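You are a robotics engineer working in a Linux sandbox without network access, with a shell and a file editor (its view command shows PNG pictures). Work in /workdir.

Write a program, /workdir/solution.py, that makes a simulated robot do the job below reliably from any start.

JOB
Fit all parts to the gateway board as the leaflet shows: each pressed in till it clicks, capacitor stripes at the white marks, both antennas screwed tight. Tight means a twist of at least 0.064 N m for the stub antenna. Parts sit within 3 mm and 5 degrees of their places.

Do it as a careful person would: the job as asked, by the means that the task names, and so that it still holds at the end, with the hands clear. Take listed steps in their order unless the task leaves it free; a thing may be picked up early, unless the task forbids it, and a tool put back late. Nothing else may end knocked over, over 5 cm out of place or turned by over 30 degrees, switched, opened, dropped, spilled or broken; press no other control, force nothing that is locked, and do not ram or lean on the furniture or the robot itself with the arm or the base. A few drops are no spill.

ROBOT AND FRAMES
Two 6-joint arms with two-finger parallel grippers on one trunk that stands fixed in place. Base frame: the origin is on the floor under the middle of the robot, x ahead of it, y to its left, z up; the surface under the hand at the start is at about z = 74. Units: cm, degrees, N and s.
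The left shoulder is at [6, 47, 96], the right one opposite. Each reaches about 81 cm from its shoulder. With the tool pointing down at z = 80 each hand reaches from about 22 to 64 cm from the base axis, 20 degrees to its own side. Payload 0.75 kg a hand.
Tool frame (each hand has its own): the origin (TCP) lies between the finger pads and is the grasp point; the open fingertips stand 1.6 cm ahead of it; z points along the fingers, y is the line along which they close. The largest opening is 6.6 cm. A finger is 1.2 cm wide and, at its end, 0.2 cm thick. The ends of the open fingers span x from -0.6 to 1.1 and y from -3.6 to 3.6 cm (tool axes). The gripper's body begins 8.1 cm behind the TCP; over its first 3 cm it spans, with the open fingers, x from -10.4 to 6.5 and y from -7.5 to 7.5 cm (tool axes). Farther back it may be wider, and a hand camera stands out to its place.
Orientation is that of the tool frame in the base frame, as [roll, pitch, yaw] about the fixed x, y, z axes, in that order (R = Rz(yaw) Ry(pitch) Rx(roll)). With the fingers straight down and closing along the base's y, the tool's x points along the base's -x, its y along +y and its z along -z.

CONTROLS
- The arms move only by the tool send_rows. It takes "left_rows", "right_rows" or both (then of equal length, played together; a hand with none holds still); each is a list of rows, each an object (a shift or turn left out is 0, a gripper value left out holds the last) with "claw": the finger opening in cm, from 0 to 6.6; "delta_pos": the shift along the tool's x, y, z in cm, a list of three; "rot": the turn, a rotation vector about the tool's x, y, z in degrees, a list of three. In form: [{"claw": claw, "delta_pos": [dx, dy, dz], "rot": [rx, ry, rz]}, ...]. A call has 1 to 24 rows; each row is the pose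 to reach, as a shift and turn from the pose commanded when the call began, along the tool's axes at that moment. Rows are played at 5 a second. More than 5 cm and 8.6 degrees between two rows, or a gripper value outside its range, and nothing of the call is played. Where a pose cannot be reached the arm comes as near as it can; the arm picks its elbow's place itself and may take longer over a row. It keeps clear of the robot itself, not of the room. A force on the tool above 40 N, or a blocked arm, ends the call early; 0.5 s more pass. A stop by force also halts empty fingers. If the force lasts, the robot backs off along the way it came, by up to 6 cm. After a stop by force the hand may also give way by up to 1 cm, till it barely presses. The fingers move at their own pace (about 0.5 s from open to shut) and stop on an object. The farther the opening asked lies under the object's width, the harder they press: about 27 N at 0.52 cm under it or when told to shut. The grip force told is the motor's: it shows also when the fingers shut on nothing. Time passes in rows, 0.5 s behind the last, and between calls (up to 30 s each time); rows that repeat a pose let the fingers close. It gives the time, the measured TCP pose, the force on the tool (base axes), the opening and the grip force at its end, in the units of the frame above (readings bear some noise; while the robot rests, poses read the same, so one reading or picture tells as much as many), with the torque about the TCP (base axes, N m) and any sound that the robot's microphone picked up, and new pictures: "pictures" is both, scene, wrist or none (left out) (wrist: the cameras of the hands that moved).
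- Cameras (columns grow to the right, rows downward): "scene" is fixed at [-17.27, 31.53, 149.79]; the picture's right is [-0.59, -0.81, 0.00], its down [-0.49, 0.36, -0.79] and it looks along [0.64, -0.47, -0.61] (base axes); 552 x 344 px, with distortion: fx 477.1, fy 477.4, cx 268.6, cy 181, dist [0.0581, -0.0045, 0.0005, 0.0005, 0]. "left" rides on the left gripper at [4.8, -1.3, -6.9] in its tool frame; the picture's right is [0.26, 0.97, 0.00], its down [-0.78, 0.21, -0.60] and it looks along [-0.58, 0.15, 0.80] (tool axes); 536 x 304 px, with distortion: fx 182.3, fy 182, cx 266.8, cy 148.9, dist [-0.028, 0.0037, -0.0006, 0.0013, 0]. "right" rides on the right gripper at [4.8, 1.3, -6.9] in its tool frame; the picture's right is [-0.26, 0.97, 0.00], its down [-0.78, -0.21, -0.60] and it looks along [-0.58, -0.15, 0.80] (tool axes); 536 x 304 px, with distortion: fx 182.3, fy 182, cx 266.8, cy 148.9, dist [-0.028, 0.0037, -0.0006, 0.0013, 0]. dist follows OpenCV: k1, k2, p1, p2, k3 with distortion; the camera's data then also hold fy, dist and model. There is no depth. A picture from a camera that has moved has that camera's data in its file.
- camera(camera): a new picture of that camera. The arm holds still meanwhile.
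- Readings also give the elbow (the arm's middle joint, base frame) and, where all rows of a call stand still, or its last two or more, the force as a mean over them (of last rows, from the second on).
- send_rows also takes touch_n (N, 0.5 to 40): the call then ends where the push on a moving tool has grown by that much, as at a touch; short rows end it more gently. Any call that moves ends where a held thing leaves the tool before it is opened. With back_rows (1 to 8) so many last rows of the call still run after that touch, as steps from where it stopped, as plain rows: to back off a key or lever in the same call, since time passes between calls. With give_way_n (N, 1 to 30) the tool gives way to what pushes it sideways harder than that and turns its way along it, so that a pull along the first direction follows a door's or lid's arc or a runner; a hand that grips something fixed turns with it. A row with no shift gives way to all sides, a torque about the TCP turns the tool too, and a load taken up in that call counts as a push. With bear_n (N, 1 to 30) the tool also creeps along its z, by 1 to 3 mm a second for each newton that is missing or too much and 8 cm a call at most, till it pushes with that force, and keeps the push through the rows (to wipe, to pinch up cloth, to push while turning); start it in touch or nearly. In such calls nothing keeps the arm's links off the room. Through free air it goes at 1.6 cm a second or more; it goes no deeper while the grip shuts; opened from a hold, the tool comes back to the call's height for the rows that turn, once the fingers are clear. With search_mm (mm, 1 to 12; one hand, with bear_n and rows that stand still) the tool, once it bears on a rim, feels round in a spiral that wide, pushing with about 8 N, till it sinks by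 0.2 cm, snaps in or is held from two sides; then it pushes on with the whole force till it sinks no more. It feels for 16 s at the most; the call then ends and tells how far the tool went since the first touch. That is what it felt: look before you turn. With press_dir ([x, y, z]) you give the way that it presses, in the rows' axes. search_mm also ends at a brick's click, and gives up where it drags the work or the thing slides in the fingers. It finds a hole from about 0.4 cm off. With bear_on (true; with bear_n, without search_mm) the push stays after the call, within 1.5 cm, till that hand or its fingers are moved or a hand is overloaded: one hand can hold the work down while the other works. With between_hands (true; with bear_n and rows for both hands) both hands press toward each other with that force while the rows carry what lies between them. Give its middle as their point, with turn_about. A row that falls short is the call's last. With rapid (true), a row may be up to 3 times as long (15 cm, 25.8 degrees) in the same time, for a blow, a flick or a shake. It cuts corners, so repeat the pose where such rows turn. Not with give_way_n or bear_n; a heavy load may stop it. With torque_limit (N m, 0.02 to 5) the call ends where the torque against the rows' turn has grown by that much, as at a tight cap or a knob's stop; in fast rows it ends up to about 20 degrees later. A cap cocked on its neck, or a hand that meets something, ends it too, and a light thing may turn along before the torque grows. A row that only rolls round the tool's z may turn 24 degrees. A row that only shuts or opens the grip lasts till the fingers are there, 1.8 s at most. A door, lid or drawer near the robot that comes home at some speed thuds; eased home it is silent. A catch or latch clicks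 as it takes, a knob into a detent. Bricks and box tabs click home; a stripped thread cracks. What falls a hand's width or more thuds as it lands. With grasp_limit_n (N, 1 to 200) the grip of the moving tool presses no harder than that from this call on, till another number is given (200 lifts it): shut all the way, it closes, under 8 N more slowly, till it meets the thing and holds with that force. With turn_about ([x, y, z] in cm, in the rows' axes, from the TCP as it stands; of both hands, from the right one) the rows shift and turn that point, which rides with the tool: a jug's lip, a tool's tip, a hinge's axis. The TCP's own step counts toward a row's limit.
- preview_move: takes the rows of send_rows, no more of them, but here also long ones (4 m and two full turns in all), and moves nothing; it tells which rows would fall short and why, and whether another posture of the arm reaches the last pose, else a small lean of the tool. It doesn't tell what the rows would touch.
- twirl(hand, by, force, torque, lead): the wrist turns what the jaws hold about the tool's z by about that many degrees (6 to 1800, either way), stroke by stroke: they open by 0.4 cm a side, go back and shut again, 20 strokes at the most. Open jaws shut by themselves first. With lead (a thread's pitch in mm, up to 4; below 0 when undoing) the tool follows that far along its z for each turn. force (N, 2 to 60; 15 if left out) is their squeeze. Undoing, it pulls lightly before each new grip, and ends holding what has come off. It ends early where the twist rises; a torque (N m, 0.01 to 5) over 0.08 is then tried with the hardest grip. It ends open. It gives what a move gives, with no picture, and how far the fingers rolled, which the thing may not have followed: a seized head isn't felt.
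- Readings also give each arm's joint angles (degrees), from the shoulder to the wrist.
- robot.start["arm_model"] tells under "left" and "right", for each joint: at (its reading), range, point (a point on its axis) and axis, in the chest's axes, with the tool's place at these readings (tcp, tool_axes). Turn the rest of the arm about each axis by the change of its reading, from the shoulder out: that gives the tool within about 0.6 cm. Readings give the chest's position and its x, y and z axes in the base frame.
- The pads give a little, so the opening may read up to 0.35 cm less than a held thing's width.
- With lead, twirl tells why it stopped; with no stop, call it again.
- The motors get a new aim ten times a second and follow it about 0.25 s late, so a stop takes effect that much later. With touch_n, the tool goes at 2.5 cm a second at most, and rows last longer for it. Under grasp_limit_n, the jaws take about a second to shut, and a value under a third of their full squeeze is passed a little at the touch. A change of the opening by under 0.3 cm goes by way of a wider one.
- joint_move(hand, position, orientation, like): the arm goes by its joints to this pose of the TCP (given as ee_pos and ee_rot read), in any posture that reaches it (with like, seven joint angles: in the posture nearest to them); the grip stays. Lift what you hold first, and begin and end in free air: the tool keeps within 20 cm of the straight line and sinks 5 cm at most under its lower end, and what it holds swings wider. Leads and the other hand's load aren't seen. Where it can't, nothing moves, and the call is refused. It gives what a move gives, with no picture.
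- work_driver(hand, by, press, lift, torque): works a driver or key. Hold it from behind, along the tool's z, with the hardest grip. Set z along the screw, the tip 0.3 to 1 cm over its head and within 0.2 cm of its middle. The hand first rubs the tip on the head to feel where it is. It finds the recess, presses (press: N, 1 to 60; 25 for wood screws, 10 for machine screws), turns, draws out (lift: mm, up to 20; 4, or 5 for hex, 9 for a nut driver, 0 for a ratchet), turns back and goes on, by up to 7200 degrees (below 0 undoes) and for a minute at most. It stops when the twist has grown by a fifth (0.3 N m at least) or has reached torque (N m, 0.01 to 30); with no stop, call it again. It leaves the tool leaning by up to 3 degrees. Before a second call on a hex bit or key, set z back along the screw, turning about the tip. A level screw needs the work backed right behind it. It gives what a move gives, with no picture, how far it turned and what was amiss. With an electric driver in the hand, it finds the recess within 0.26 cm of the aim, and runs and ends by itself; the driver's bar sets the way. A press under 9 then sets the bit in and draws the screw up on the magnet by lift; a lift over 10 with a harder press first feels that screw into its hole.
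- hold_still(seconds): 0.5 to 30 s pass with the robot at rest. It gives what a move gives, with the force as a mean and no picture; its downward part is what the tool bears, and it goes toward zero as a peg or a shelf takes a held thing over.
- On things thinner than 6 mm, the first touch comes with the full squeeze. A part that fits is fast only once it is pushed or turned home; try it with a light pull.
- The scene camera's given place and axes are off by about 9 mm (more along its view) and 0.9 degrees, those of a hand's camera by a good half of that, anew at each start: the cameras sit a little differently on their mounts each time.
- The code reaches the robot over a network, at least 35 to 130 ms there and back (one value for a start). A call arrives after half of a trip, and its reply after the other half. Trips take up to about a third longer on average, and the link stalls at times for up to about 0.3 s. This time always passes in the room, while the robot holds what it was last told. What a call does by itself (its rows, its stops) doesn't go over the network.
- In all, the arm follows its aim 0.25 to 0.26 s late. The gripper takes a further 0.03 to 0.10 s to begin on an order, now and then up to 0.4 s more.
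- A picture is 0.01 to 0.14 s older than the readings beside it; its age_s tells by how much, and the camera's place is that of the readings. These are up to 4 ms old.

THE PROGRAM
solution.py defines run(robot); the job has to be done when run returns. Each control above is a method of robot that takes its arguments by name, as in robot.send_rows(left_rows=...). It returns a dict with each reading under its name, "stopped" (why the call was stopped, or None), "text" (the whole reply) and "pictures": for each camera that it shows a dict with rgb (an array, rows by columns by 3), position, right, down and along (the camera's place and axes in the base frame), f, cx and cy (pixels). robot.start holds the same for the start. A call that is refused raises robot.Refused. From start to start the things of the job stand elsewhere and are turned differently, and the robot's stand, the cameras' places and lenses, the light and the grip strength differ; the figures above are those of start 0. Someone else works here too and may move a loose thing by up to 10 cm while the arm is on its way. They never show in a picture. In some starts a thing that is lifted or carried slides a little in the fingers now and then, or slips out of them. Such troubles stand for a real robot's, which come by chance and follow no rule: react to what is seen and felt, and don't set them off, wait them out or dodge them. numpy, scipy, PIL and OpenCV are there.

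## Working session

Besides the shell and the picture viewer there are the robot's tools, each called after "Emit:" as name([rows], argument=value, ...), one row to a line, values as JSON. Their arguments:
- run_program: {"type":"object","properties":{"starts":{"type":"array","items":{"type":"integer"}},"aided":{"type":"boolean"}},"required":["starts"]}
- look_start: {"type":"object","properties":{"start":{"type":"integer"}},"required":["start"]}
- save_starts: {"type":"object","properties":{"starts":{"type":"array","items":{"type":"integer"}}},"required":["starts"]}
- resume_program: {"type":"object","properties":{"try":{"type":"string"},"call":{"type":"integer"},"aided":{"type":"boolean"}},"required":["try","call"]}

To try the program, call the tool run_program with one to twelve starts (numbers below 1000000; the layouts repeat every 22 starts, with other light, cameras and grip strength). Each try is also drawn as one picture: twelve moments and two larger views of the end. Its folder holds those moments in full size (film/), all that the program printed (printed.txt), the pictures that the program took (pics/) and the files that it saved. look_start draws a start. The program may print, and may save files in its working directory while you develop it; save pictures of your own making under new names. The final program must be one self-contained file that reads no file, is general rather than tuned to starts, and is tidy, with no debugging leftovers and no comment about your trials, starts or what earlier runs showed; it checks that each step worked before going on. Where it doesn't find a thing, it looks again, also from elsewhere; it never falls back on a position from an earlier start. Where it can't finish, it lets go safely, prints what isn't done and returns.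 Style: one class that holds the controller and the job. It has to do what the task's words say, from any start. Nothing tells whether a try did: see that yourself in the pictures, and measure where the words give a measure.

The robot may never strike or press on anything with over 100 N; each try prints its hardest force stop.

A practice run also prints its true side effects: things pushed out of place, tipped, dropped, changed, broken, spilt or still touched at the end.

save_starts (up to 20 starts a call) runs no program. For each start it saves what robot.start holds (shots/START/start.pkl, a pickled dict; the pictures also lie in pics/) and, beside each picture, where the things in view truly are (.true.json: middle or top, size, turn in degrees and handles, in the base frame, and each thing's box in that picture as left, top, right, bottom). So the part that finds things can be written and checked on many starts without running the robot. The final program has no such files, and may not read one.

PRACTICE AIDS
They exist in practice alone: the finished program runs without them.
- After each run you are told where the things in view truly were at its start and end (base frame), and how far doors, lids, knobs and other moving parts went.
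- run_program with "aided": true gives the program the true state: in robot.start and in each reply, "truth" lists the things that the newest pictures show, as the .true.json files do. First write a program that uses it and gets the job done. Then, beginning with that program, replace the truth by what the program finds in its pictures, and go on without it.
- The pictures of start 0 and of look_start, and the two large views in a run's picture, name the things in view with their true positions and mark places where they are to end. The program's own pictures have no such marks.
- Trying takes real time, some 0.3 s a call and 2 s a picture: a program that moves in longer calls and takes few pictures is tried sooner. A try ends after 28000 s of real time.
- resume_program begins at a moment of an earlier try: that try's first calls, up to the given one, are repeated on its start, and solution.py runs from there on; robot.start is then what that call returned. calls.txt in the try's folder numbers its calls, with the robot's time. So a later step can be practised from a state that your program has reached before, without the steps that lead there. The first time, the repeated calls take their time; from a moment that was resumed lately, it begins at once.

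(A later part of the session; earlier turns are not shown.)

Emit:
run_program(starts=[20,21,72,73,74,75,77,78,79,80,83,98])

```text
start 20: the program ran to its end; ended at 2131 s after 1183 calls; force stops 0; side effects: none; picture: runs/033_start20/film.png
truly, at the start (base frame, cm): medium shield can middle [30.6, 17.3, 74.6], turned -68.0 degrees; small shield can middle [65.2, -57.4, 74.6], turned -133.0 degrees; long shield can middle [57.9, -6.5, 75.1], turned -59.0 degrees; heat sink middle [61.0, -81.5, 75.0], turned -71.0 degrees; heat sink middle [43.4, -4.2, 75.5], turned -3.0 degrees; blade fuse middle [36.5, -55.8, 74.2], turned 120.0 degrees; blade fuse middle [36.3, 21.0, 74.2], turned -21.0 degrees; three-way terminal plug middle [61.3, -40.8, 75.2], turned 62.0 degrees; four-way terminal plug middle [54.9, 4.1, 75.7], turned 39.0 degrees; five-way terminal plug middle [29.3, -30.9, 75.2], turned 138.0 degrees; plug-in relay middle [63.9, 6.1, 75.7], turned -57.0 degrees; plug-in relay middle [45.7, -54.1, 76.2], turned -20.0 degrees; plug-in relay middle [62.9, -12.6, 75.7], turned -88.0 degrees; capacitor middle [53.0, -59.9, 75.6], turned -152.0 degrees; capacitor middle [35.4, -51.6, 75.1], turned -141.0 degrees; radio card middle [38.5, -47.2, 74.9], turned 1.0 degrees
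truly, at the end (base frame, cm): medium shield can middle [53.8, -24.0, 77.2], turned -90.0 degrees; small shield can middle [53.8, -29.2, 77.2], turned -90.0 degrees; long shield can middle [53.8, -35.2, 77.2], turned -90.0 degrees; heat sink middle [48.0, -26.2, 77.9], turned 90.0 degrees; heat sink middle [48.0, -31.6, 77.9], turned -90.0 degrees; blade fuse middle [42.3, -31.6, 77.8], turned -90.0 degrees; blade fuse middle [42.3, -34.2, 77.8], turned -90.0 degrees; three-way terminal plug middle [41.9, -18.4, 77.9], turned -90.0 degrees; four-way terminal plug middle [41.9, -22.5, 77.9], turned -89.0 degrees; five-way terminal plug middle [41.9, -27.3, 77.9], turned -89.0 degrees; plug-in relay middle [42.4, -42.2, 78.5], turned 90.0 degrees; plug-in relay middle [42.4, -37.0, 78.5], turned 90.0 degrees; plug-in relay middle [42.4, -39.6, 78.5], turned 90.0 degrees; capacitor middle [47.9, -21.5, 77.8], turned -90.0 degrees; capacitor middle [47.9, -18.1, 77.8], turned -90.0 degrees; radio card middle [48.0, -36.8, 78.5], turned -90.0 degrees
At 298 s: the long can has shifted in the fingers.
All parts clicked in, and both antennas are tight.

start 21: the program ran to its end; ended at 2293 s after 1237 calls; force stops 0; side effects: none; picture: runs/033_start21/film.png
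truly, at the start (base frame, cm): medium shield can middle [47.3, 5.5, 75.1], turned -173.0 degrees; small shield can middle [69.3, -61.0, 74.6], turned -149.0 degrees; long shield can middle [63.3, 3.1, 74.6], turned 115.0 degrees; heat sink middle [64.8, -55.0, 75.0], turned -91.0 degrees; heat sink middle [62.8, -23.3, 75.0], turned -100.0 degrees; blade fuse middle [31.0, -44.8, 74.2], turned 73.0 degrees; blade fuse middle [47.7, 0.6, 74.7], turned 83.0 degrees; three-way terminal plug middle [28.0, -56.9, 75.2], turned -119.0 degrees; four-way terminal plug middle [27.6, 3.7, 75.2], turned 155.0 degrees; five-way terminal plug middle [52.2, -54.7, 75.7], turned 84.0 degrees; plug-in relay middle [29.4, -10.6, 75.7], turned 96.0 degrees; plug-in relay middle [64.3, -51.6, 74.9], turned 98.0 degrees; plug-in relay middle [28.1, -16.0, 75.7], turned 128.0 degrees; capacitor middle [62.4, -56.4, 75.1], turned 9.0 degrees; capacitor middle [28.8, -49.7, 75.1], turned -147.0 degrees; radio card middle [46.6, -50.4, 75.1], turned 175.0 degrees
truly, at the end (base frame, cm): medium shield can middle [53.8, -24.0, 77.2], turned 90.0 degrees; small shield can middle [53.8, -29.2, 77.2], turned -90.0 degrees; long shield can middle [53.8, -35.2, 77.2], turned -90.0 degrees; heat sink middle [48.0, -31.6, 77.9], turned -90.0 degrees; heat sink middle [48.0, -26.2, 77.9], turned -89.0 degrees; blade fuse middle [42.3, -31.6, 77.8], turned -90.0 degrees; blade fuse middle [42.4, -34.2, 77.8], turned -90.0 degrees; three-way terminal plug middle [41.9, -18.5, 77.9], turned -90.0 degrees; four-way terminal plug middle [41.9, -22.6, 77.9], turned -90.0 degrees; five-way terminal plug middle [41.9, -27.4, 77.9], turned -90.0 degrees; plug-in relay middle [42.3, -39.6, 78.5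], turned 90.0 degrees; plug-in relay middle [42.3, -42.2, 78.5], turned -90.0 degrees; plug-in relay middle [42.3, -37.0, 78.5], turned -90.0 degrees; capacitor middle [47.9, -18.1, 77.8], turned -90.0 degrees; capacitor middle [47.9, -21.5, 77.8], turned -90.0 degrees; radio card middle [48.0, -36.9, 78.5], turned -90.0 degrees
At 767 s: the relay is not gripped as it should be.
All parts clicked in, and both antennas are tight.

start 72: the program ran to its end; ended at 2079 s after 1163 calls; force stops 0; side effects: none; picture: runs/033_start72/film.png
truly, at the start (base frame, cm): medium shield can middle [47.3, -1.1, 75.1], turned 84.0 degrees; small shield can middle [64.7, -34.9, 74.6], turned -103.0 degrees; long shield can middle [62.6, -27.0, 74.6], turned 171.0 degrees; heat sink middle [51.5, -58.6, 75.5], turned -20.0 degrees; heat sink middle [31.6, 5.0, 75.0], turned -167.0 degrees; blade fuse middle [62.1, -42.4, 74.2], turned 3.0 degrees; blade fuse middle [52.6, -12.3, 74.5], turned 90.0 degrees; three-way terminal plug middle [46.1, -56.9, 75.7], turned 15.0 degrees; four-way terminal plug middle [61.9, -11.8, 75.2], turned -142.0 degrees; five-way terminal plug middle [40.6, -69.6, 75.7], turned -145.0 degrees; plug-in relay middle [45.0, 4.9, 76.2], turned 30.0 degrees; plug-in relay middle [26.6, -48.2, 75.7], turned -86.0 degrees; plug-in relay middle [34.6, -2.3, 75.7], turned 160.0 degrees; capacitor middle [68.9, -54.3, 75.1], turned 104.0 degrees; capacitor middle [61.0, -47.5, 75.1], turned 13.0 degrees; radio card middle [29.9, -36.5, 74.6], turned 16.0 degrees
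truly, at the end (base frame, cm): medium shield can middle [53.8, -24.0, 77.2], turned 90.0 degrees; small shield can middle [53.8, -29.2, 77.2], turned -90.0 degrees; long shield can middle [53.8, -35.2, 77.2], turned 90.0 degrees; heat sink middle [48.0, -31.6, 77.9], turned -90.0 degrees; heat sink middle [48.0, -26.2, 77.9], turned 90.0 degrees; blade fuse middle [42.3, -31.6, 77.8], turned -90.0 degrees; blade fuse middle [42.3, -34.2, 77.8], turned -90.0 degrees; three-way terminal plug middle [41.9, -18.4, 77.9], turned -89.0 degrees; four-way terminal plug middle [41.9, -22.5, 77.9], turned -90.0 degrees; five-way terminal plug middle [41.9, -27.3, 77.9], turned -90.0 degrees; plug-in relay middle [42.4, -39.6, 78.5], turned 90.0 degrees; plug-in relay middle [42.3, -37.0, 78.5], turned 90.0 degrees; plug-in relay middle [42.4, -42.2, 78.5], turned -90.0 degrees; capacitor middle [48.0, -18.1, 77.8], turned -90.0 degrees; capacitor middle [47.9, -21.5, 77.8], turned -90.0 degrees; radio card middle [48.0, -36.8, 78.5], turned -90.0 degrees
At 607 s: the 4-way plug has shifted in the fingers.
At 872 s: the relay has shifted in the fingers.
At 1174 s: the right arm did not get where it was sent.
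All parts clicked in, and both antennas are tight.

start 73: the program ran to its end; ended at 2335 s after 1312 calls; force stops 0; side effects: none; picture: runs/033_start73/film.png
truly, at the start (base frame, cm): medium shield can middle [59.6, 11.5, 74.9], turned 180.0 degrees; small shield can middle [64.2, -18.5, 74.6], turned -1.0 degrees; long shield can middle [32.1, -0.2, 74.6], turned 78.0 degrees; heat sink middle [63.4, -30.2, 75.0], turned -149.0 degrees; heat sink middle [44.0, 14.9, 75.5], turned 74.0 degrees; blade fuse middle [62.7, -45.6, 74.2], turned 168.0 degrees; blade fuse middle [54.8, 4.5, 74.7], turned -25.0 degrees; three-way terminal plug middle [65.6, -41.9, 75.2], turned 151.0 degrees; four-way terminal plug middle [35.3, 24.1, 75.2], turned -147.0 degrees; five-way terminal plug middle [42.3, -67.4, 74.7], turned 21.0 degrees; plug-in relay middle [29.4, -9.6, 75.7], turned -87.0 degrees; plug-in relay middle [28.6, -46.8, 75.7], turned -180.0 degrees; plug-in relay middle [24.4, 6.0, 75.7], turned 1.0 degrees; capacitor middle [56.7, -44.1, 75.6], turned 132.0 degrees; capacitor middle [37.1, -37.1, 75.1], turned 135.0 degrees; radio card middle [52.2, -52.6, 75.1], turned 93.0 degrees
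truly, at the end (base frame, cm): medium shield can middle [53.8, -14.0, 77.2], turned -90.0 degrees; small shield can middle [53.8, -19.2, 77.2], turned 1.0 degrees; long shield can middle [53.8, -25.2, 77.2], turned 90.0 degrees; heat sink middle [48.0, -16.2, 77.9], turned -90.0 degrees; heat sink middle [48.0, -21.6, 77.9], turned 90.0 degrees; blade fuse middle [42.3, -21.6, 77.7], turned 90.0 degrees; blade fuse middle [42.3, -24.2, 77.8], turned -90.0 degrees; three-way terminal plug middle [41.9, -8.5, 77.9], turned -90.0 degrees; four-way terminal plug middle [41.9, -12.5, 77.9], turned -90.0 degrees; five-way terminal plug middle [41.9, -17.4, 77.9], turned -90.0 degrees; plug-in relay middle [42.3, -29.6, 78.5], turned 90.0 degrees; plug-in relay middle [42.3, -27.0, 78.5], turned -90.0 degrees; plug-in relay middle [42.3, -32.2, 78.5], turned 90.0 degrees; capacitor middle [47.9, -11.5, 77.8], turned -90.0 degrees; capacitor middle [47.9, -8.1, 77.8], turned -90.0 degrees; radio card middle [48.0, -26.9, 78.5], turned -90.0 degrees
At 1136 s: the capacitor no longer sits in the hand as planned.
All parts clicked in, and both antennas are tight.

start 74: the program ran to its end; ended at 1921 s after 1103 calls; force stops 0; side effects: none; picture: runs/033_start74/film.png
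truly, at the start (base frame, cm): medium shield can middle [29.2, -24.8, 74.6], turned -45.0 degrees; small shield can middle [49.5, -57.8, 75.1], turned 164.0 degrees; long shield can middle [30.1, -8.8, 74.6], turned -95.0 degrees; heat sink middle [56.0, -48.2, 75.5], turned -98.0 degrees; heat sink middle [53.3, -7.2, 75.5], turned -149.0 degrees; blade fuse middle [27.0, -43.9, 74.2], turned -7.0 degrees; blade fuse middle [62.7, -31.5, 74.2], turned -125.0 degrees; three-way terminal plug middle [40.5, -69.2, 75.7], turned -20.0 degrees; four-way terminal plug middle [36.1, 9.9, 75.2], turned -158.0 degrees; five-way terminal plug middle [65.1, -46.1, 75.2], turned 98.0 degrees; plug-in relay middle [53.5, 14.7, 76.2], turned 48.0 degrees; plug-in relay middle [69.2, -68.3, 75.7], turned 178.0 degrees; plug-in relay middle [63.9, -15.3, 75.7], turned 67.0 degrees; capacitor middle [65.3, -56.3, 75.1], turned -126.0 degrees; capacitor middle [50.5, -48.8, 76.2], turned -75.0 degrees; radio card middle [64.6, -68.5, 74.6], turned -99.0 degrees
truly, at the end (base frame, cm): medium shield can middle [53.8, -24.0, 77.2], turned 90.0 degrees; small shield can middle [53.8, -29.2, 77.2], turned 0.0 degrees; long shield can middle [53.8, -35.2, 77.2], turned 90.0 degrees; heat sink middle [48.0, -31.6, 77.9], turned 90.0 degrees; heat sink middle [48.0, -26.2, 77.9], turned 90.0 degrees; blade fuse middle [42.3, -31.6, 77.8], turned -90.0 degrees; blade fuse middle [42.3, -34.2, 77.8], turned 90.0 degrees; three-way terminal plug middle [41.9, -18.4, 77.9], turned -89.0 degrees; four-way terminal plug middle [41.9, -22.5, 77.9], turned -90.0 degrees; five-way terminal plug middle [41.9, -27.3, 77.9], turned -90.0 degrees; plug-in relay middle [42.3, -42.2, 78.5],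 turned -90.0 degrees; plug-in relay middle [42.4, -39.6, 78.5], turned -90.0 degrees; plug-in relay middle [42.4, -37.0, 78.5], turned -90.0 degrees; capacitor middle [47.9, -21.5, 77.8], turned -90.0 degrees; capacitor middle [47.9, -18.1, 77.8], turned -90.0 degrees; radio card middle [48.0, -36.8, 78.5], turned -90.0 degrees
At 1113 s: the orange radio card has been moved.
All parts clicked in, and both antennas are tight.

start 75: the program ran to its end; ended at 2062 s after 1220 calls; force stops 0; side effects: none; picture: runs/033_start75/film.png
truly, at the start (base frame, cm): medium shield can middle [34.1, 17.4, 74.6], turned 127.0 degrees; small shield can middle [29.5, -60.9, 74.6], turned 38.0 degrees; long shield can middle [64.3, -24.9, 74.6], turned 66.0 degrees; heat sink middle [65.0, -37.5, 75.0], turned 2.0 degrees; heat sink middle [52.7, 18.7, 75.5], turned 87.0 degrees; blade fuse middle [62.1, -17.7, 74.2], turned -81.0 degrees; blade fuse middle [25.9, -17.7, 74.2], turned -78.0 degrees; three-way terminal plug middle [33.9, -25.0, 75.2], turned 34.0 degrees; four-way terminal plug middle [52.3, -1.8, 75.7], turned -30.0 degrees; five-way terminal plug middle [30.9, -42.7, 75.2], turned 28.0 degrees; plug-in relay middle [37.2, -1.0, 75.2], turned -67.0 degrees; plug-in relay middle [75.4, -47.9, 75.7], turned 8.0 degrees; plug-in relay middle [33.8, -1.8, 75.7], turned -79.0 degrees; capacitor middle [58.8, -40.6, 75.1], turned 166.0 degrees; capacitor middle [27.9, -29.6, 75.1], turned 62.0 degrees; radio card middle [52.8, -55.8, 75.1], turned -123.0 degrees
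truly, at the end (base frame, cm): medium shield can middle [53.8, -19.0, 77.2], turned 90.0 degrees; small shield can middle [53.8, -24.2, 77.2], turned 180.0 degrees; long shield can middle [53.8, -30.2, 77.2], turned -89.0 degrees; heat sink middle [48.0, -26.6, 77.9], turned 90.0 degrees; heat sink middle [48.0, -21.2, 77.9], turned -90.0 degrees; blade fuse middle [42.4, -26.6, 77.8], turned 90.0 degrees; blade fuse middle [42.4, -29.2, 77.8], turned 90.0 degrees; three-way terminal plug middle [41.9, -13.4, 77.9], turned -90.0 degrees; four-way terminal plug middle [41.9, -17.5, 77.9], turned -89.0 degrees; five-way terminal plug middle [41.9, -22.3, 77.9], turned -90.0 degrees; plug-in relay middle [42.4, -37.2, 78.5], turned -90.0 degrees; plug-in relay middle [42.4, -32.0, 78.5], turned 90.0 degrees; plug-in relay middle [42.4, -34.6, 78.5], turned -90.0 degrees; capacitor middle [47.9, -16.5, 77.8], turned -90.0 degrees; capacitor middle [47.9, -13.1, 77.8], turned -90.0 degrees; radio card middle [48.0, -31.8, 78.5], turned -90.0 degrees
At 1149 s: the right arm did not get where it was sent.
At 1577 s: the fingers slid off the antenna.
All parts clicked in, and both antennas are tight.

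start 77: the program ran to its end; ended at 2399 s after 1306 calls; force stops 0; side effects: none; picture: runs/033_start77/film.png
truly, at the start (base frame, cm): medium shield can middle [57.9, 28.7, 75.1], turned 24.0 degrees; small shield can middle [60.1, -24.9, 74.6], turned -94.0 degrees; long shield can middle [27.1, 14.1, 74.6], turned 13.0 degrees; heat sink middle [66.5, -42.3, 75.0], turned 178.0 degrees; heat sink middle [68.8, 17.3, 75.0], turned 51.0 degrees; blade fuse middle [55.1, -41.5, 74.7], turned 85.0 degrees; blade fuse middle [35.8, 7.7, 74.2], turned 5.0 degrees; three-way terminal plug middle [35.0, -31.6, 75.2], turned -174.0 degrees; four-way terminal plug middle [50.2, 28.5, 75.7], turned 86.0 degrees; five-way terminal plug middle [40.6, -29.7, 75.7], turned 20.0 degrees; plug-in relay middle [61.3, 9.3, 75.7], turned 9.0 degrees; plug-in relay middle [50.3, -49.1, 76.2], turned -34.0 degrees; plug-in relay middle [30.6, 22.7, 75.7], turned 147.0 degrees; capacitor middle [60.9, -34.0, 75.1], turned 65.0 degrees; capacitor middle [52.7, -26.9, 75.1], turned -94.0 degrees; radio card middle [26.9, -12.6, 74.6], turned -29.0 degrees
truly, at the end (base frame, cm): medium shield can middle [53.8, -4.0, 77.2], turned 90.0 degrees; small shield can middle [53.8, -9.2, 77.2], turned -90.0 degrees; long shield can middle [53.8, -15.2, 77.2], turned -90.0 degrees; heat sink middle [48.0, -11.6, 77.9], turned -91.0 degrees; heat sink middle [48.0, -6.2, 77.9], turned -90.0 degrees; blade fuse middle [42.4, -11.6, 77.8], turned 90.0 degrees; blade fuse middle [42.4, -14.2, 77.8], turned 90.0 degrees; three-way terminal plug middle [41.9, 1.6, 77.9], turned -90.0 degrees; four-way terminal plug middle [41.9, -2.5, 77.9], turned -90.0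 degrees; five-way terminal plug middle [41.9, -7.3, 77.9], turned -90.0 degrees; plug-in relay middle [42.3, -22.2, 78.5], turned 90.0 degrees; plug-in relay middle [42.4, -17.0, 78.5], turned -90.0 degrees; plug-in relay middle [42.3, -19.6, 78.5], turned 90.0 degrees; capacitor middle [48.0, 1.9, 77.8], turned -90.0 degrees; capacitor middle [48.0, -1.5, 77.8], turned -90.0 degrees; radio card middle [48.0, -16.8, 78.5], turned -90.0 degrees
At 1902 s: the antenna does not go into ANT2.
All parts clicked in, and both antennas are tight.

start 78: the program ran to its end; ended at 2280 s after 1234 calls; force stops 0; side effects: none; picture: runs/033_start78/film.png
truly, at the start (base frame, cm): medium shield can middle [46.0, 19.6, 75.1], turned -47.0 degrees; small shield can middle [61.7, -29.3, 74.6], turned -33.0 degrees; long shield can middle [53.2, 15.1, 75.1], turned -46.0 degrees; heat sink middle [27.4, -21.4, 75.0], turned -155.0 degrees; heat sink middle [31.1, 7.6, 75.0], turned 180.0 degrees; blade fuse middle [37.5, 8.8, 74.2], turned -35.0 degrees; three-way terminal plug middle [34.1, -16.9, 75.2], turned 20.0 degrees; four-way terminal plug middle [57.9, 23.1, 75.7], turned 174.0 degrees; five-way terminal plug middle [33.8, -28.4, 75.2], turned -136.0 degrees; plug-in relay middle [30.8, 27.3, 75.7], turned 178.0 degrees; plug-in relay middle [49.2, -39.2, 76.2], turned 50.0 degrees; plug-in relay middle [30.2, -10.8, 75.7], turned 63.0 degrees; capacitor middle [51.8, -35.8, 75.6], turned -82.0 degrees; capacitor middle [53.2, -29.8, 75.6], turned 0.0 degrees; radio card middle [54.6, -45.3, 75.1], turned -166.0 degrees; radio card middle [30.8, -0.3, 74.6], turned 66.0 degrees
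truly, at the end (base frame, cm): medium shield can middle [53.8, -4.0, 77.2], turned 90.0 degrees; small shield can middle [53.8, -9.2, 77.2], turned -90.0 degrees; long shield can middle [53.8, -15.2, 77.2], turned -90.0 degrees; heat sink middle [48.0, -6.2, 77.9], turned 90.0 degrees; heat sink middle [48.0, -11.6, 77.9], turned 90.0 degrees; blade fuse middle [42.3, -11.6, 77.8], turned 90.0 degrees; blade fuse middle [42.3, -14.2, 77.8], turned 90.0 degrees; three-way terminal plug middle [41.9, 1.6, 77.9], turned -90.0 degrees; four-way terminal plug middle [42.0, -2.5, 77.9], turned -90.0 degrees; five-way terminal plug middle [42.0, -7.3, 77.9], turned -90.0 degrees; plug-in relay middle [42.4, -22.2, 78.5], turned 90.0 degrees; plug-in relay middle [42.4, -17.0, 78.5], turned -90.0 degrees; plug-in relay middle [42.4, -19.6, 78.5], turned 90.0 degrees; capacitor middle [48.0, 1.9, 77.8], turned -90.0 degrees; capacitor middle [48.0, -1.5, 77.8], turned -90.0 degrees; radio card middle [48.0, -16.8, 78.5], turned -90.0 degrees
At 1207 s: the capacitor's stripe cannot be made out.
At 1217 s: the capacitor has turned in the fingers.
All parts clicked in, and both antennas are tight.

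start 79: the program ran to its end; ended at 2747 s after 1499 calls; force stops 0; side effects: none; picture: runs/033_start79/film.png
truly, at the start (base frame, cm): medium shield can middle [47.0, 25.2, 74.6], turned -152.0 degrees; small shield can middle [51.2, -77.8, 74.6], turned -57.0 degrees; long shield can middle [69.6, -22.1, 74.6], turned -81.0 degrees; heat sink middle [40.1, -29.9, 75.0], turned 54.0 degrees; heat sink middle [57.4, 0.5, 75.5], turned -23.0 degrees; blade fuse middle [56.2, -74.9, 74.2], turned 23.0 degrees; blade fuse middle [40.1, -0.5, 74.2], turned -11.0 degrees; three-way terminal plug middle [60.8, -41.7, 74.9], turned -180.0 degrees; four-way terminal plug middle [31.3, 2.3, 75.2], turned 35.0 degrees; five-way terminal plug middle [67.1, -28.2, 75.2], turned -173.0 degrees; plug-in relay middle [52.3, -6.1, 75.3], turned -50.0 degrees; plug-in relay middle [39.1, -75.4, 75.7], turned 58.0 degrees; plug-in relay middle [66.6, 8.2, 74.8], turned -172.0 degrees; capacitor middle [64.0, -59.3, 75.5], turned 134.0 degrees; capacitor middle [44.5, -42.0, 75.4], turned 123.0 degrees; radio card middle [35.8, -38.3, 74.6], turned -27.0 degrees
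truly, at the end (base frame, cm): medium shield can middle [58.8, -19.0, 77.2], turned 90.0 degrees; small shield can middle [58.8, -24.2, 77.2], turned -90.0 degrees; long shield can middle [58.8, -30.2, 77.2], turned -90.0 degrees; heat sink middle [53.0, -26.6, 77.9], turned -90.0 degrees; heat sink middle [53.0, -21.2, 77.9], turned -90.0 degrees; three-way terminal plug middle [47.0, -13.4, 77.9], turned -90.0 degrees; four-way terminal plug middle [46.9, -17.5, 77.9], turned -90.0 degrees; five-way terminal plug middle [47.0, -22.3, 77.9], turned -90.0 degrees; plug-in relay middle [47.4, -34.6, 78.5], turned -90.0 degrees; plug-in relay middle [47.4, -32.0, 78.5], turned 90.0 degrees; plug-in relay middle [47.4, -37.2, 78.5], turned 90.0 degrees; capacitor middle [53.0, -16.5, 77.8], turned -90.0 degrees; capacitor middle [53.0, -13.1, 77.8], turned -90.0 degrees; radio card middle [53.0, -31.8, 78.5], turned -90.0 degrees; radio card middle [53.0, -36.4, 78.5], turned -90.0 degrees; stub antenna middle [59.0, -37.0, 79.9], turned -32.0 degrees
At 684 s: the 5-way plug has shifted in the fingers.
At 799 s: the 3-way plug does not click into J1.
At 1489 s: the capacitor has shifted in the fingers.
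At 1753 s: the purple radio card has shifted in the fingers.
All parts clicked in, and both antennas are tight.

start 80: the program ran to its end; ended at 2452 s after 1307 calls; force stops 0; side effects: none; picture: runs/033_start80/film.png
truly, at the start (base frame, cm): medium shield can middle [51.0, 26.2, 75.1], turned -107.0 degrees; small shield can middle [33.8, -32.4, 74.6], turned -18.0 degrees; long shield can middle [29.8, 37.0, 74.6], turned 4.0 degrees; heat sink middle [60.2, -33.5, 75.3], turned -113.0 degrees; heat sink middle [31.9, 25.4, 75.0], turned 11.0 degrees; blade fuse middle [47.6, -42.1, 74.7], turned 33.0 degrees; blade fuse middle [64.9, 22.2, 74.2], turned -106.0 degrees; three-way terminal plug middle [60.8, -23.1, 75.2], turned 175.0 degrees; four-way terminal plug middle [62.5, 7.9, 75.2], turned 63.0 degrees; five-way terminal plug middle [34.7, -21.1, 75.2], turned -117.0 degrees; plug-in relay middle [29.3, 1.3, 75.7], turned -117.0 degrees; plug-in relay middle [56.9, -52.5, 76.2], turned 26.0 degrees; plug-in relay middle [34.4, 42.1, 75.7], turned -88.0 degrees; capacitor middle [47.7, -32.7, 76.1], turned -166.0 degrees; capacitor middle [48.6, -40.1, 75.6], turned 63.0 degrees; radio card middle [48.9, -56.2, 74.9], turned -97.0 degrees
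truly, at the end (base frame, cm): medium shield can middle [53.8, -4.0, 77.2], turned 90.0 degrees; small shield can middle [53.8, -9.2, 77.2], turned 0.0 degrees; long shield can middle [53.8, -15.2, 77.2], turned -90.0 degrees; heat sink middle [48.0, -11.6, 77.9], turned -90.0 degrees; heat sink middle [48.0, -6.2, 77.9], turned -90.0 degrees; blade fuse middle [42.4, -11.6, 77.8], turned 90.0 degrees; blade fuse middle [42.4, -14.2, 77.8], turned 90.0 degrees; three-way terminal plug middle [42.0, 1.6, 77.9], turned -90.0 degrees; four-way terminal plug middle [42.0, -2.5, 77.9], turned -90.0 degrees; five-way terminal plug middle [42.0, -7.3, 77.9], turned -90.0 degrees; plug-in relay middle [42.4, -19.6, 78.5], turned 90.0 degrees; plug-in relay middle [42.4, -17.0, 78.5], turned -90.0 degrees; plug-in relay middle [42.4, -22.2, 78.5], turned -90.0 degrees; capacitor middle [48.0, 1.9, 77.8], turned -90.0 degrees; capacitor middle [48.0, -1.5, 77.8], turned -90.0 degrees; radio card middle [48.0, -16.8, 78.5], turned -90.0 degrees
At 214 s: the small can does not click into SH2.
All parts clicked in, and both antennas are tight.

start 83: the program ran to its end; ended at 2382 s after 1280 calls; force stops 0; side effects: none; picture: runs/033_start83/film.png
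truly, at the start (base frame, cm): medium shield can middle [58.4, 12.8, 75.1], turned 90.0 degrees; small shield can middle [54.0, -60.8, 75.1], turned -157.0 degrees; long shield can middle [29.6, 7.5, 74.6], turned 161.0 degrees; heat sink middle [70.9, -43.8, 75.0], turned -135.0 degrees; heat sink middle [50.7, 17.6, 75.5], turned -144.0 degrees; blade fuse middle [28.8, -45.1, 74.2], turned -153.0 degrees; blade fuse middle [39.4, 4.5, 74.5], turned 6.0 degrees; three-way terminal plug middle [62.0, -26.5, 75.2], turned 111.0 degrees; four-way terminal plug middle [61.9, -10.4, 75.2], turned 59.0 degrees; five-way terminal plug middle [61.8, -60.2, 75.2], turned 110.0 degrees; plug-in relay middle [62.7, 5.8, 74.8], turned -117.0 degrees; plug-in relay middle [33.9, -62.9, 75.7], turned 74.0 degrees; plug-in relay middle [35.4, -8.0, 75.7], turned 152.0 degrees; capacitor middle [57.9, -38.7, 75.6], turned -10.0 degrees; capacitor middle [30.0, -33.0, 75.1], turned 72.0 degrees; radio card middle [39.4, -44.2, 74.9], turned 81.0 degrees
truly, at the end (base frame, cm): medium shield can middle [53.8, -14.0, 77.2], turned -90.0 degrees; small shield can middle [53.8, -19.2, 77.2], turned 180.0 degrees; long shield can middle [53.8, -25.2, 77.2], turned 91.0 degrees; heat sink middle [48.0, -21.6, 77.9], turned -91.0 degrees; heat sink middle [48.0, -16.2, 77.9], turned 90.0 degrees; blade fuse middle [42.3, -21.6, 77.8], turned -90.0 degrees; blade fuse middle [42.3, -24.2, 77.8], turned -90.0 degrees; three-way terminal plug middle [42.0, -8.4, 77.9], turned -90.0 degrees; four-way terminal plug middle [41.9, -12.6, 77.9], turned -90.0 degrees; five-way terminal plug middle [41.9, -17.3, 77.9], turned -90.0 degrees; plug-in relay middle [42.3, -32.2, 78.5], turned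 -90.0 degrees; plug-in relay middle [42.3, -27.0, 78.5], turned 90.0 degrees; plug-in relay middle [42.3, -29.6, 78.5], turned -90.0 degrees; capacitor middle [47.9, -8.1, 77.8], turned -90.0 degrees; capacitor middle [47.9, -11.5, 77.8], turned -90.0 degrees; radio card middle [48.0, -26.8, 78.5], turned -90.0 degrees
At 1036 s: the relay has shifted in the fingers.
At 1850 s: the antenna has shifted in the fingers.
All parts clicked in, and both antennas are tight.

start 98: the program ran to its end; ended at 3537 s after 1679 calls; force stops 0; side effects: none; picture: runs/033_start98/film.png
truly, at the start (base frame, cm): medium shield can middle [33.5, 13.1, 74.6], turned 105.0 degrees; small shield can middle [30.5, -55.0, 74.6], turned -62.0 degrees; long shield can middle [65.7, -8.2, 74.6], turned -140.0 degrees; heat sink middle [55.0, -53.0, 75.5], turned -178.0 degrees; heat sink middle [58.5, 8.7, 75.5], turned -88.0 degrees; blade fuse middle [65.1, -42.3, 74.2], turned -14.0 degrees; blade fuse middle [68.2, -17.5, 74.2], turned 88.0 degrees; three-way terminal plug middle [48.9, -63.8, 75.7], turned -146.0 degrees; four-way terminal plug middle [56.6, 1.6, 75.7], turned 43.0 degrees; five-way terminal plug middle [69.1, -28.2, 75.2], turned 104.0 degrees; plug-in relay middle [43.8, 27.0, 75.7], turned 20.0 degrees; plug-in relay middle [51.2, -68.7, 76.2], turned 0.0 degrees; plug-in relay middle [54.6, 24.8, 75.2], turned 167.0 degrees; capacitor middle [60.5, -53.1, 76.4], turned -90.0 degrees; capacitor middle [35.3, -41.9, 75.1], turned 73.0 degrees; radio card middle [35.9, -74.9, 74.6], turned 137.0 degrees
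truly, at the end (base frame, cm): medium shield can middle [58.8, -19.0, 77.2], turned 89.0 degrees; small shield can middle [58.8, -24.2, 77.2], turned 179.0 degrees; long shield can middle [74.8, -5.1, 74.6], turned -142.0 degrees; heat sink middle [53.0, -21.2, 77.9], turned 90.0 degrees; heat sink middle [53.0, -26.6, 77.9], turned -90.0 degrees; blade fuse middle [47.3, -26.6, 77.8], turned -90.0 degrees; blade fuse middle [47.3, -29.2, 77.8], turned 90.0 degrees; three-way terminal plug middle [47.0, -13.4, 77.9], turned -89.0 degrees; four-way terminal plug middle [47.0, -17.5, 77.9], turned -90.0 degrees; five-way terminal plug middle [47.0, -22.3, 77.9], turned -90.0 degrees; plug-in relay middle [47.3, -32.0, 78.5], turned 90.0 degrees; plug-in relay middle [47.3, -34.6, 78.5], turned -90.0 degrees; plug-in relay middle [47.3, -37.2, 78.5], turned 90.0 degrees; capacitor middle [53.0, -16.5, 77.8], turned -90.0 degrees; capacitor middle [53.0, -13.1, 77.8], turned -90.0 degrees; radio card middle [53.0, -31.8, 78.5], turned -90.0 degrees
At 293 s: no way to grasp the long can.
At 304 s: no way to grasp the long can.
At 316 s: no way to grasp the long can.
At 326 s: no way to grasp the long can.
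At 338 s: no way to grasp the long can.
At 348 s: no way to grasp the long can.
At 572 s: no way to grasp the long can.
At 582 s: no way to grasp the long can.
At 593 s: no way to grasp the long can.
At 604 s: no way to grasp the long can.
At 615 s: no way to grasp the long can.
At 626 s: no way to grasp the long can.
At 802 s: no way to grasp the long can.
At 813 s: no way to grasp the long can.
At 824 s: no way to grasp the long can.
At 835 s: no way to grasp the long can.
At 846 s: no way to grasp the long can.
At 857 s: no way to grasp the long can.
At 1010 s: no way to grasp the long can.
At 1020 s: no way to grasp the long can.
At 1031 s: no way to grasp the long can.
At 1042 s: no way to grasp the long can.
At 1053 s: no way to grasp the long can.
At 1064 s: no way to grasp the long can.
At 1846 s: the relay does not click into K3.
At 1946 s: the capacitor's stripe cannot be made out.
At 2644 s: no way to grasp the long can.
At 2655 s: no way to grasp the long can.
At 2666 s: no way to grasp the long can.
At 2677 s: no way to grasp the long can.
At 2687 s: no way to grasp the long can.
At 2698 s: no way to grasp the long can.
At 2961 s: no way to grasp the long can.
At 2971 s: no way to grasp the long can.
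At 2982 s: no way to grasp the long can.
At 2993 s: no way to grasp the long can.
At 3004 s: no way to grasp the long can.
At 3014 s: no way to grasp the long can.
At 3121 s: no way to grasp the long can.
At 3131 s: no way to grasp the long can.
At 3142 s: no way to grasp the long can.
At 3153 s: no way to grasp the long can.
At 3164 s: no way to grasp the long can.
At 3174 s: no way to grasp the long can.
At 3278 s: no way to grasp the long can.
At 3290 s: no way to grasp the long can.
At 3300 s: no way to grasp the long can.
At 3312 s: no way to grasp the long can.
At 3322 s: no way to grasp the long can.
At 3333 s: no way to grasp the long can.
Not done: long can in SH3.
```

```bash
cd /workdir && cmp solution.py final_C.py && echo same && ls runs | tail -15 && ls runs/033_start98 && cat runs/033_start98/printed.txt | head -50
```

```text
same
032_start71
032_start76
032_start85
033_start20
033_start21
033_start72
033_start73
033_start74
033_start75
033_start77
033_start78
033_start79
033_start80
033_start83
033_start98
calls.txt
film
film.png
pics
printed.txt
solution.py
At 293 s: no way to grasp the long can.
At 304 s: no way to grasp the long can.
At 316 s: no way to grasp the long can.
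At 326 s: no way to grasp the long can.
At 338 s: no way to grasp the long can.
At 348 s: no way to grasp the long can.
At 572 s: no way to grasp the long can.
At 582 s: no way to grasp the long can.
At 593 s: no way to grasp the long can.
At 604 s: no way to grasp the long can.
At 615 s: no way to grasp the long can.
At 626 s: no way to grasp the long can.
At 802 s: no way to grasp the long can.
At 813 s: no way to grasp the long can.
At 824 s: no way to grasp the long can.
At 835 s: no way to grasp the long can.
At 846 s: no way to grasp the long can.
At 857 s: no way to grasp the long can.
At 1010 s: no way to grasp the long can.
At 1020 s: no way to grasp the long can.
At 1031 s: no way to grasp the long can.
At 1042 s: no way to grasp the long can.
At 1053 s: no way to grasp the long can.
At 1064 s: no way to grasp the long can.
At 1846 s: the relay does not click into K3.
At 1946 s: the capacitor's stripe cannot be made out.
At 2644 s: no way to grasp the long can.
At 2655 s: no way to grasp the long can.
At 2666 s: no way to grasp the long can.
At 2677 s: no way to grasp the long can.
At 2687 s: no way to grasp the long can.
At 2698 s: no way to grasp the long can.
At 2961 s: no way to grasp the long can.
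At 2971 s: no way to grasp the long can.
At 2982 s: no way to grasp the long can.
At 2993 s: no way to grasp the long can.
At 3004 s: no way to grasp the long can.
At 3014 s: no way to grasp the long can.
At 3121 s: no way to grasp the long can.
At 3131 s: no way to grasp the long can.
At 3142 s: no way to grasp the long can.
At 3153 s: no way to grasp the long can.
At 3164 s: no way to grasp the long can.
At 3174 s: no way to grasp the long can.
At 3278 s: no way to grasp the long can.
At 3290 s: no way to grasp the long can.
At 3300 s: no way to grasp the long can.
At 3312 s: no way to grasp the long can.
At 3322 s: no way to grasp the long can.
At 3333 s: no way to grasp the long can.
```

View /workdir/runs/033_start98/film.png

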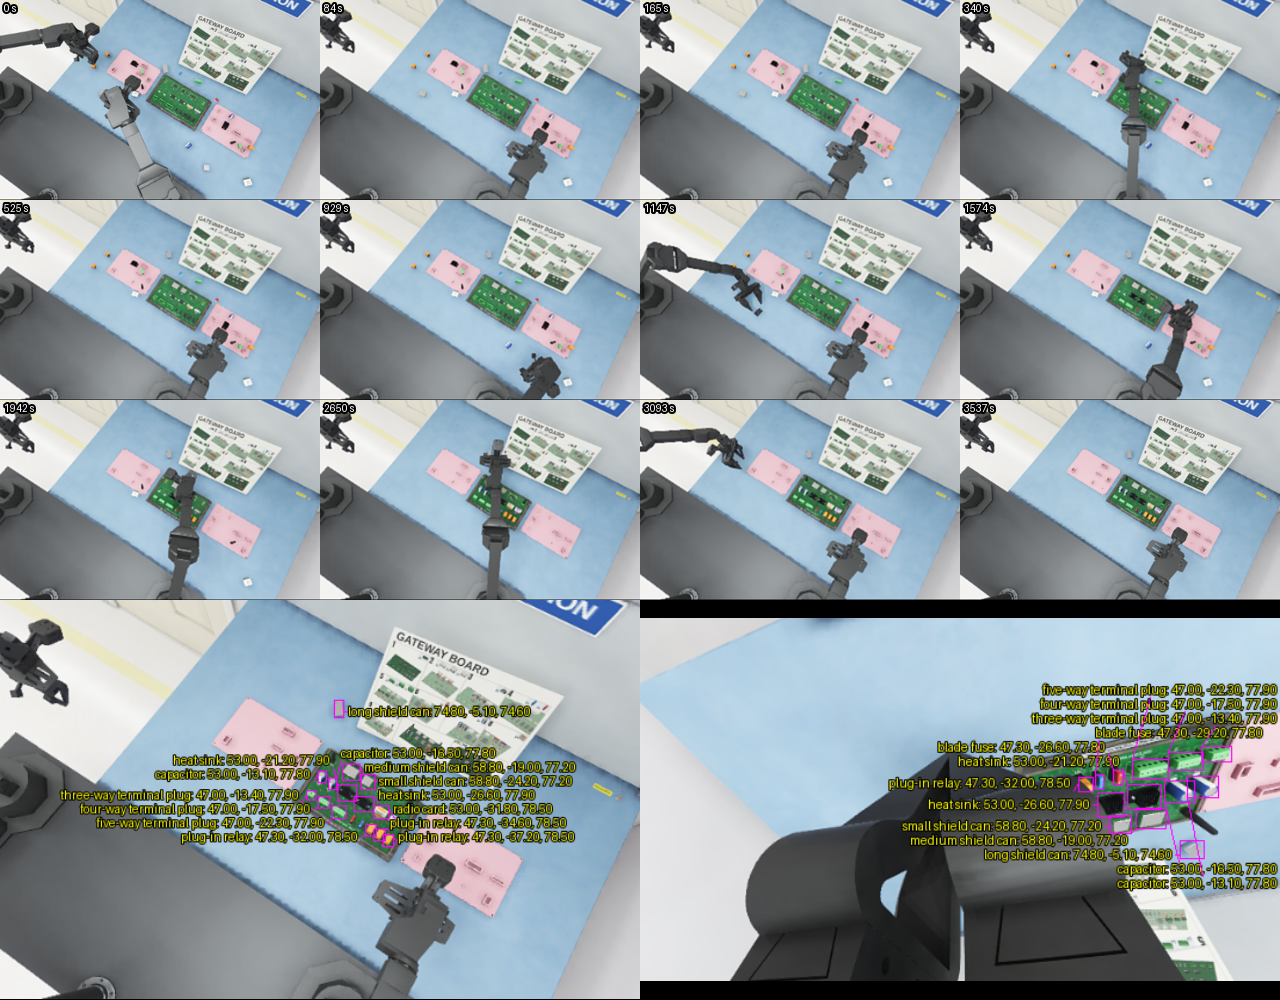

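```bash
cd /workdir && for s in 20 21 72 73 74 75 77 78 79 80 83 98; do echo "== $s: $(tail -1 runs/033_start$s/printed.txt)"; grep -ciE "thud|crack|pop" runs/033_start$s/calls.txt; done; head -5 runs/033_start75/calls.txt | cut -c1-300; grep -n "twirl" runs/033_start75/calls.txt | cut -c1-330 | head -20; ls runs/033_start75/film; ls src; wc -l src/*
```

```text
== 20: All parts clicked in, and both antennas are tight.
0
== 21: All parts clicked in, and both antennas are tight.
0
== 72: All parts clicked in, and both antennas are tight.
0
== 73: All parts clicked in, and both antennas are tight.
0
== 74: All parts clicked in, and both antennas are tight.
0
== 75: All parts clicked in, and both antennas are tight.
0
== 77: All parts clicked in, and both antennas are tight.
0
== 78: All parts clicked in, and both antennas are tight.
0
== 79: All parts clicked in, and both antennas are tight.
0
== 80: All parts clicked in, and both antennas are tight.
0
== 83: All parts clicked in, and both antennas are tight.
0
== 98: Not done: long can in SH3.
0
1 1.9 s joint_move
2 3.6 s joint_move
3 3.6 s camera
4 6.3 s send_rows
5 10.5 s send_rows
00_0s.png
01_52s.png
02_102s.png
03_204s.png
04_323s.png
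05_505s.png
06_696s.png
07_903s.png
08_1118s.png
09_1377s.png
10_1696s.png
11_2062s.png
a_geo.py
b_model.py
b_parts.py
c_see.py
d_fit.py
e_plan.py
m_motion.py
n_calibrate.py
o_find.py
p_plan.py
q_handle.py
r_align.py
r_board.py
r_screw.py
s_job.py
z_run.py
   182 src/a_geo.py
   296 src/b_model.py
   177 src/b_parts.py
   203 src/c_see.py
   469 src/d_fit.py
   114 src/e_plan.py
   309 src/m_motion.py
   172 src/n_calibrate.py
   124 src/o_find.py
   151 src/p_plan.py
   311 src/q_handle.py
    51 src/r_align.py
    64 src/r_board.py
    69 src/r_screw.py
   173 src/s_job.py
     4 src/z_run.py
  2869 total
```

View /workdir/runs/033_start75/film.png

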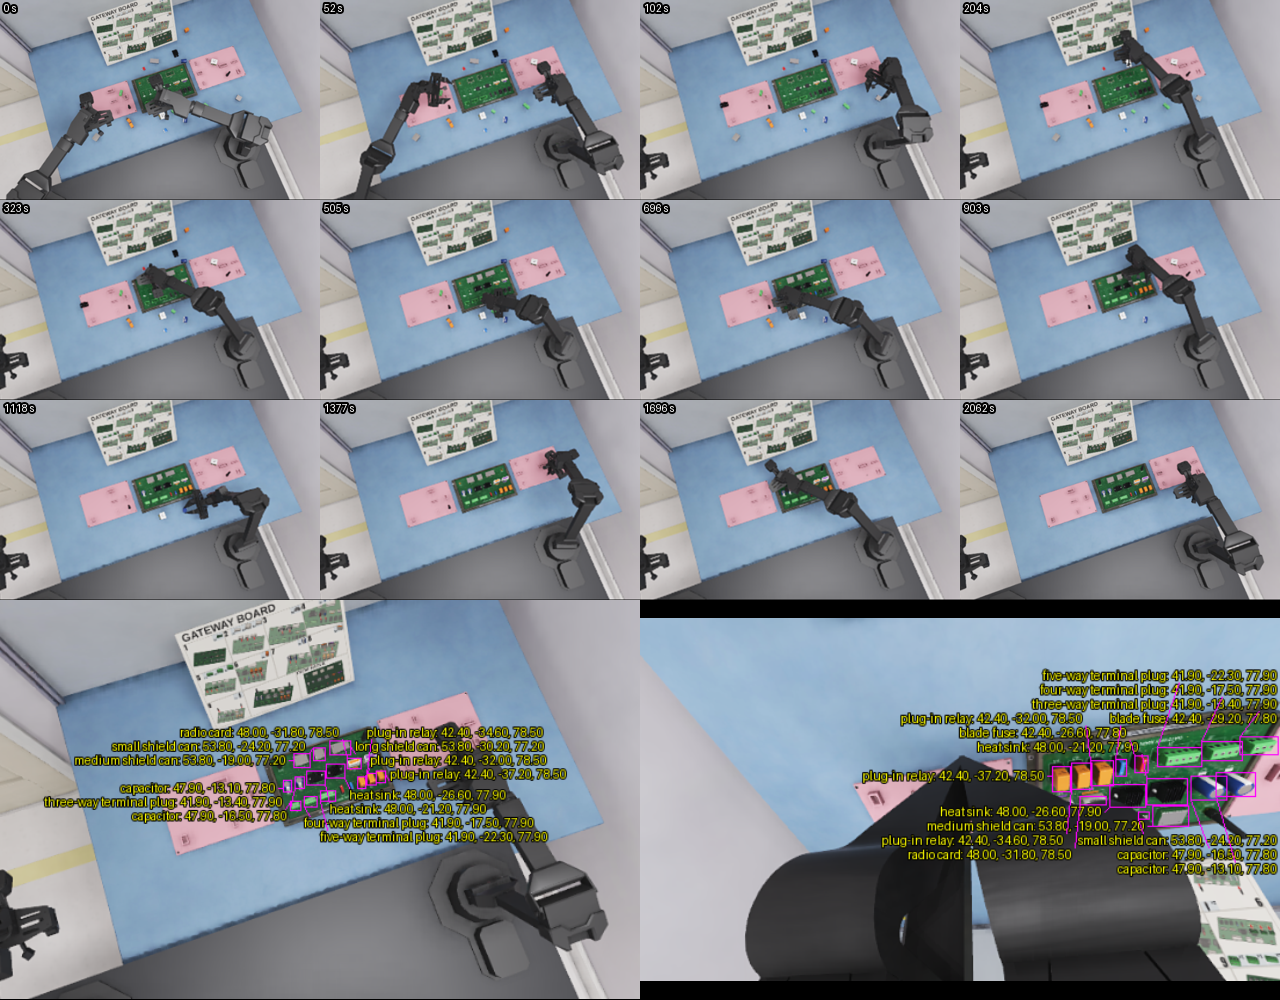

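```bash
cd /workdir && grep -n "no way to grasp" -r src; grep -n "    def " solution.py | wc -l; grep -n "    def " solution.py | sed 's/(self.*//' | awk '{printf "%s%s ", $1,$3}'
```

```text
src/s_job.py:86:                raise Trouble("no way to grasp the %s" % part.kind.name)
149
702:score(steps): 723:finder(reach): 724:find(camera): 760:places(steps): 763:score(steps): 798:visible(camera, 811:rim(image, 812:find(camera): 818:frames(reach): 819:find(camera): 1027:rise(image, 1063:tipped(leans): 1066:merit(leans): 1096:slopes(view): 1131:on_ray(heights): 1298:refined(other, 1449:__init__ 1465:board 1471:take 1487:moved 1504:lose_step 1510:tool_at 1514:tool 1518:joints_for 1523:aim_for 1528:learn_lag 1538:send 1556:follow 1578:straight_path 1591:slopes 1595:small_change 1606:creep 1612:line_up 1621:dip 1626:hop 1632:touch_down 1637:wind_up 1641:bear 1651:swing 1664:obstacles 1672:hand_points 1679:posture 1688:rise 1700:find_way 1720:travel 1739:park 1744:use 1747:rest 1753:view_of 1761:place_view 1777:viewpoint 1799:look_from 1804:scene_view 1810:locate_station 1822:calibrate_arm 1827:dislike(sights, 1844:sweep 1852:dislike(sights, 1866:bench_spots 1873:learn_mount 1882:learn_board 1895:board_blockers 1900:calibrate 1902:unpack(x): 1907:errors(x): 1925:place_of 1932:on_board 1935:site_at 1937:near(things, 1949:patches_at 1957:others 1960:forget 1965:is_gone 1970:perceive 1995:part_at 2017:examine 2021:dislike(sights, 2049:seat_of 2052:staging_places 2061:reach_room 2067:awkwardness 2078:grasp_costs 2104:plan 2113:snugness(p, 2117:check(h, 2132:total(route): 2145:room_on_board 2150:free_opening 2154:free(extra): 2162:plan_snatch 2168:holds(hand, 2200:go_over 2208:lift 2212:grip 2251:pick 2267:still_suits 2275:centred 2285:refit_held 2291:fitted(start, 2295:merit(steps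): 2318:let_go 2327:lay_down 2338:board_shift 2345:sight_socket 2359:goal_of 2362:clicked 2366:note_pop 2373:feel_in 2388:pull 2392:press_home 2404:insert 2434:draw_back 2448:stands_in 2461:point_at 2476:press_top 2496:put_aside 2512:look_down_on 2516:dislike(sights, 2528:lean_of 2533:straighten 2545:inspect 2563:board_is_out 2566:is_clear 2571:board_in 2577:board_rose 2582:locate_board 2598:shove_board 2616:check_board 2627:plan_strokes 2647:stroke_path 2651:stroke 2677:tighten 2696:seated 2699:free_sockets 2702:setbacks_at 2706:open_sockets 2710:prepare 2718:next_part 2720:setbacks(part): 2729:search 2743:advance 2772:make_room 2774:nearest(): 2785:give_up 2797:recover 2815:note 2818:attempt 2828:fit_step 2853:work 
```

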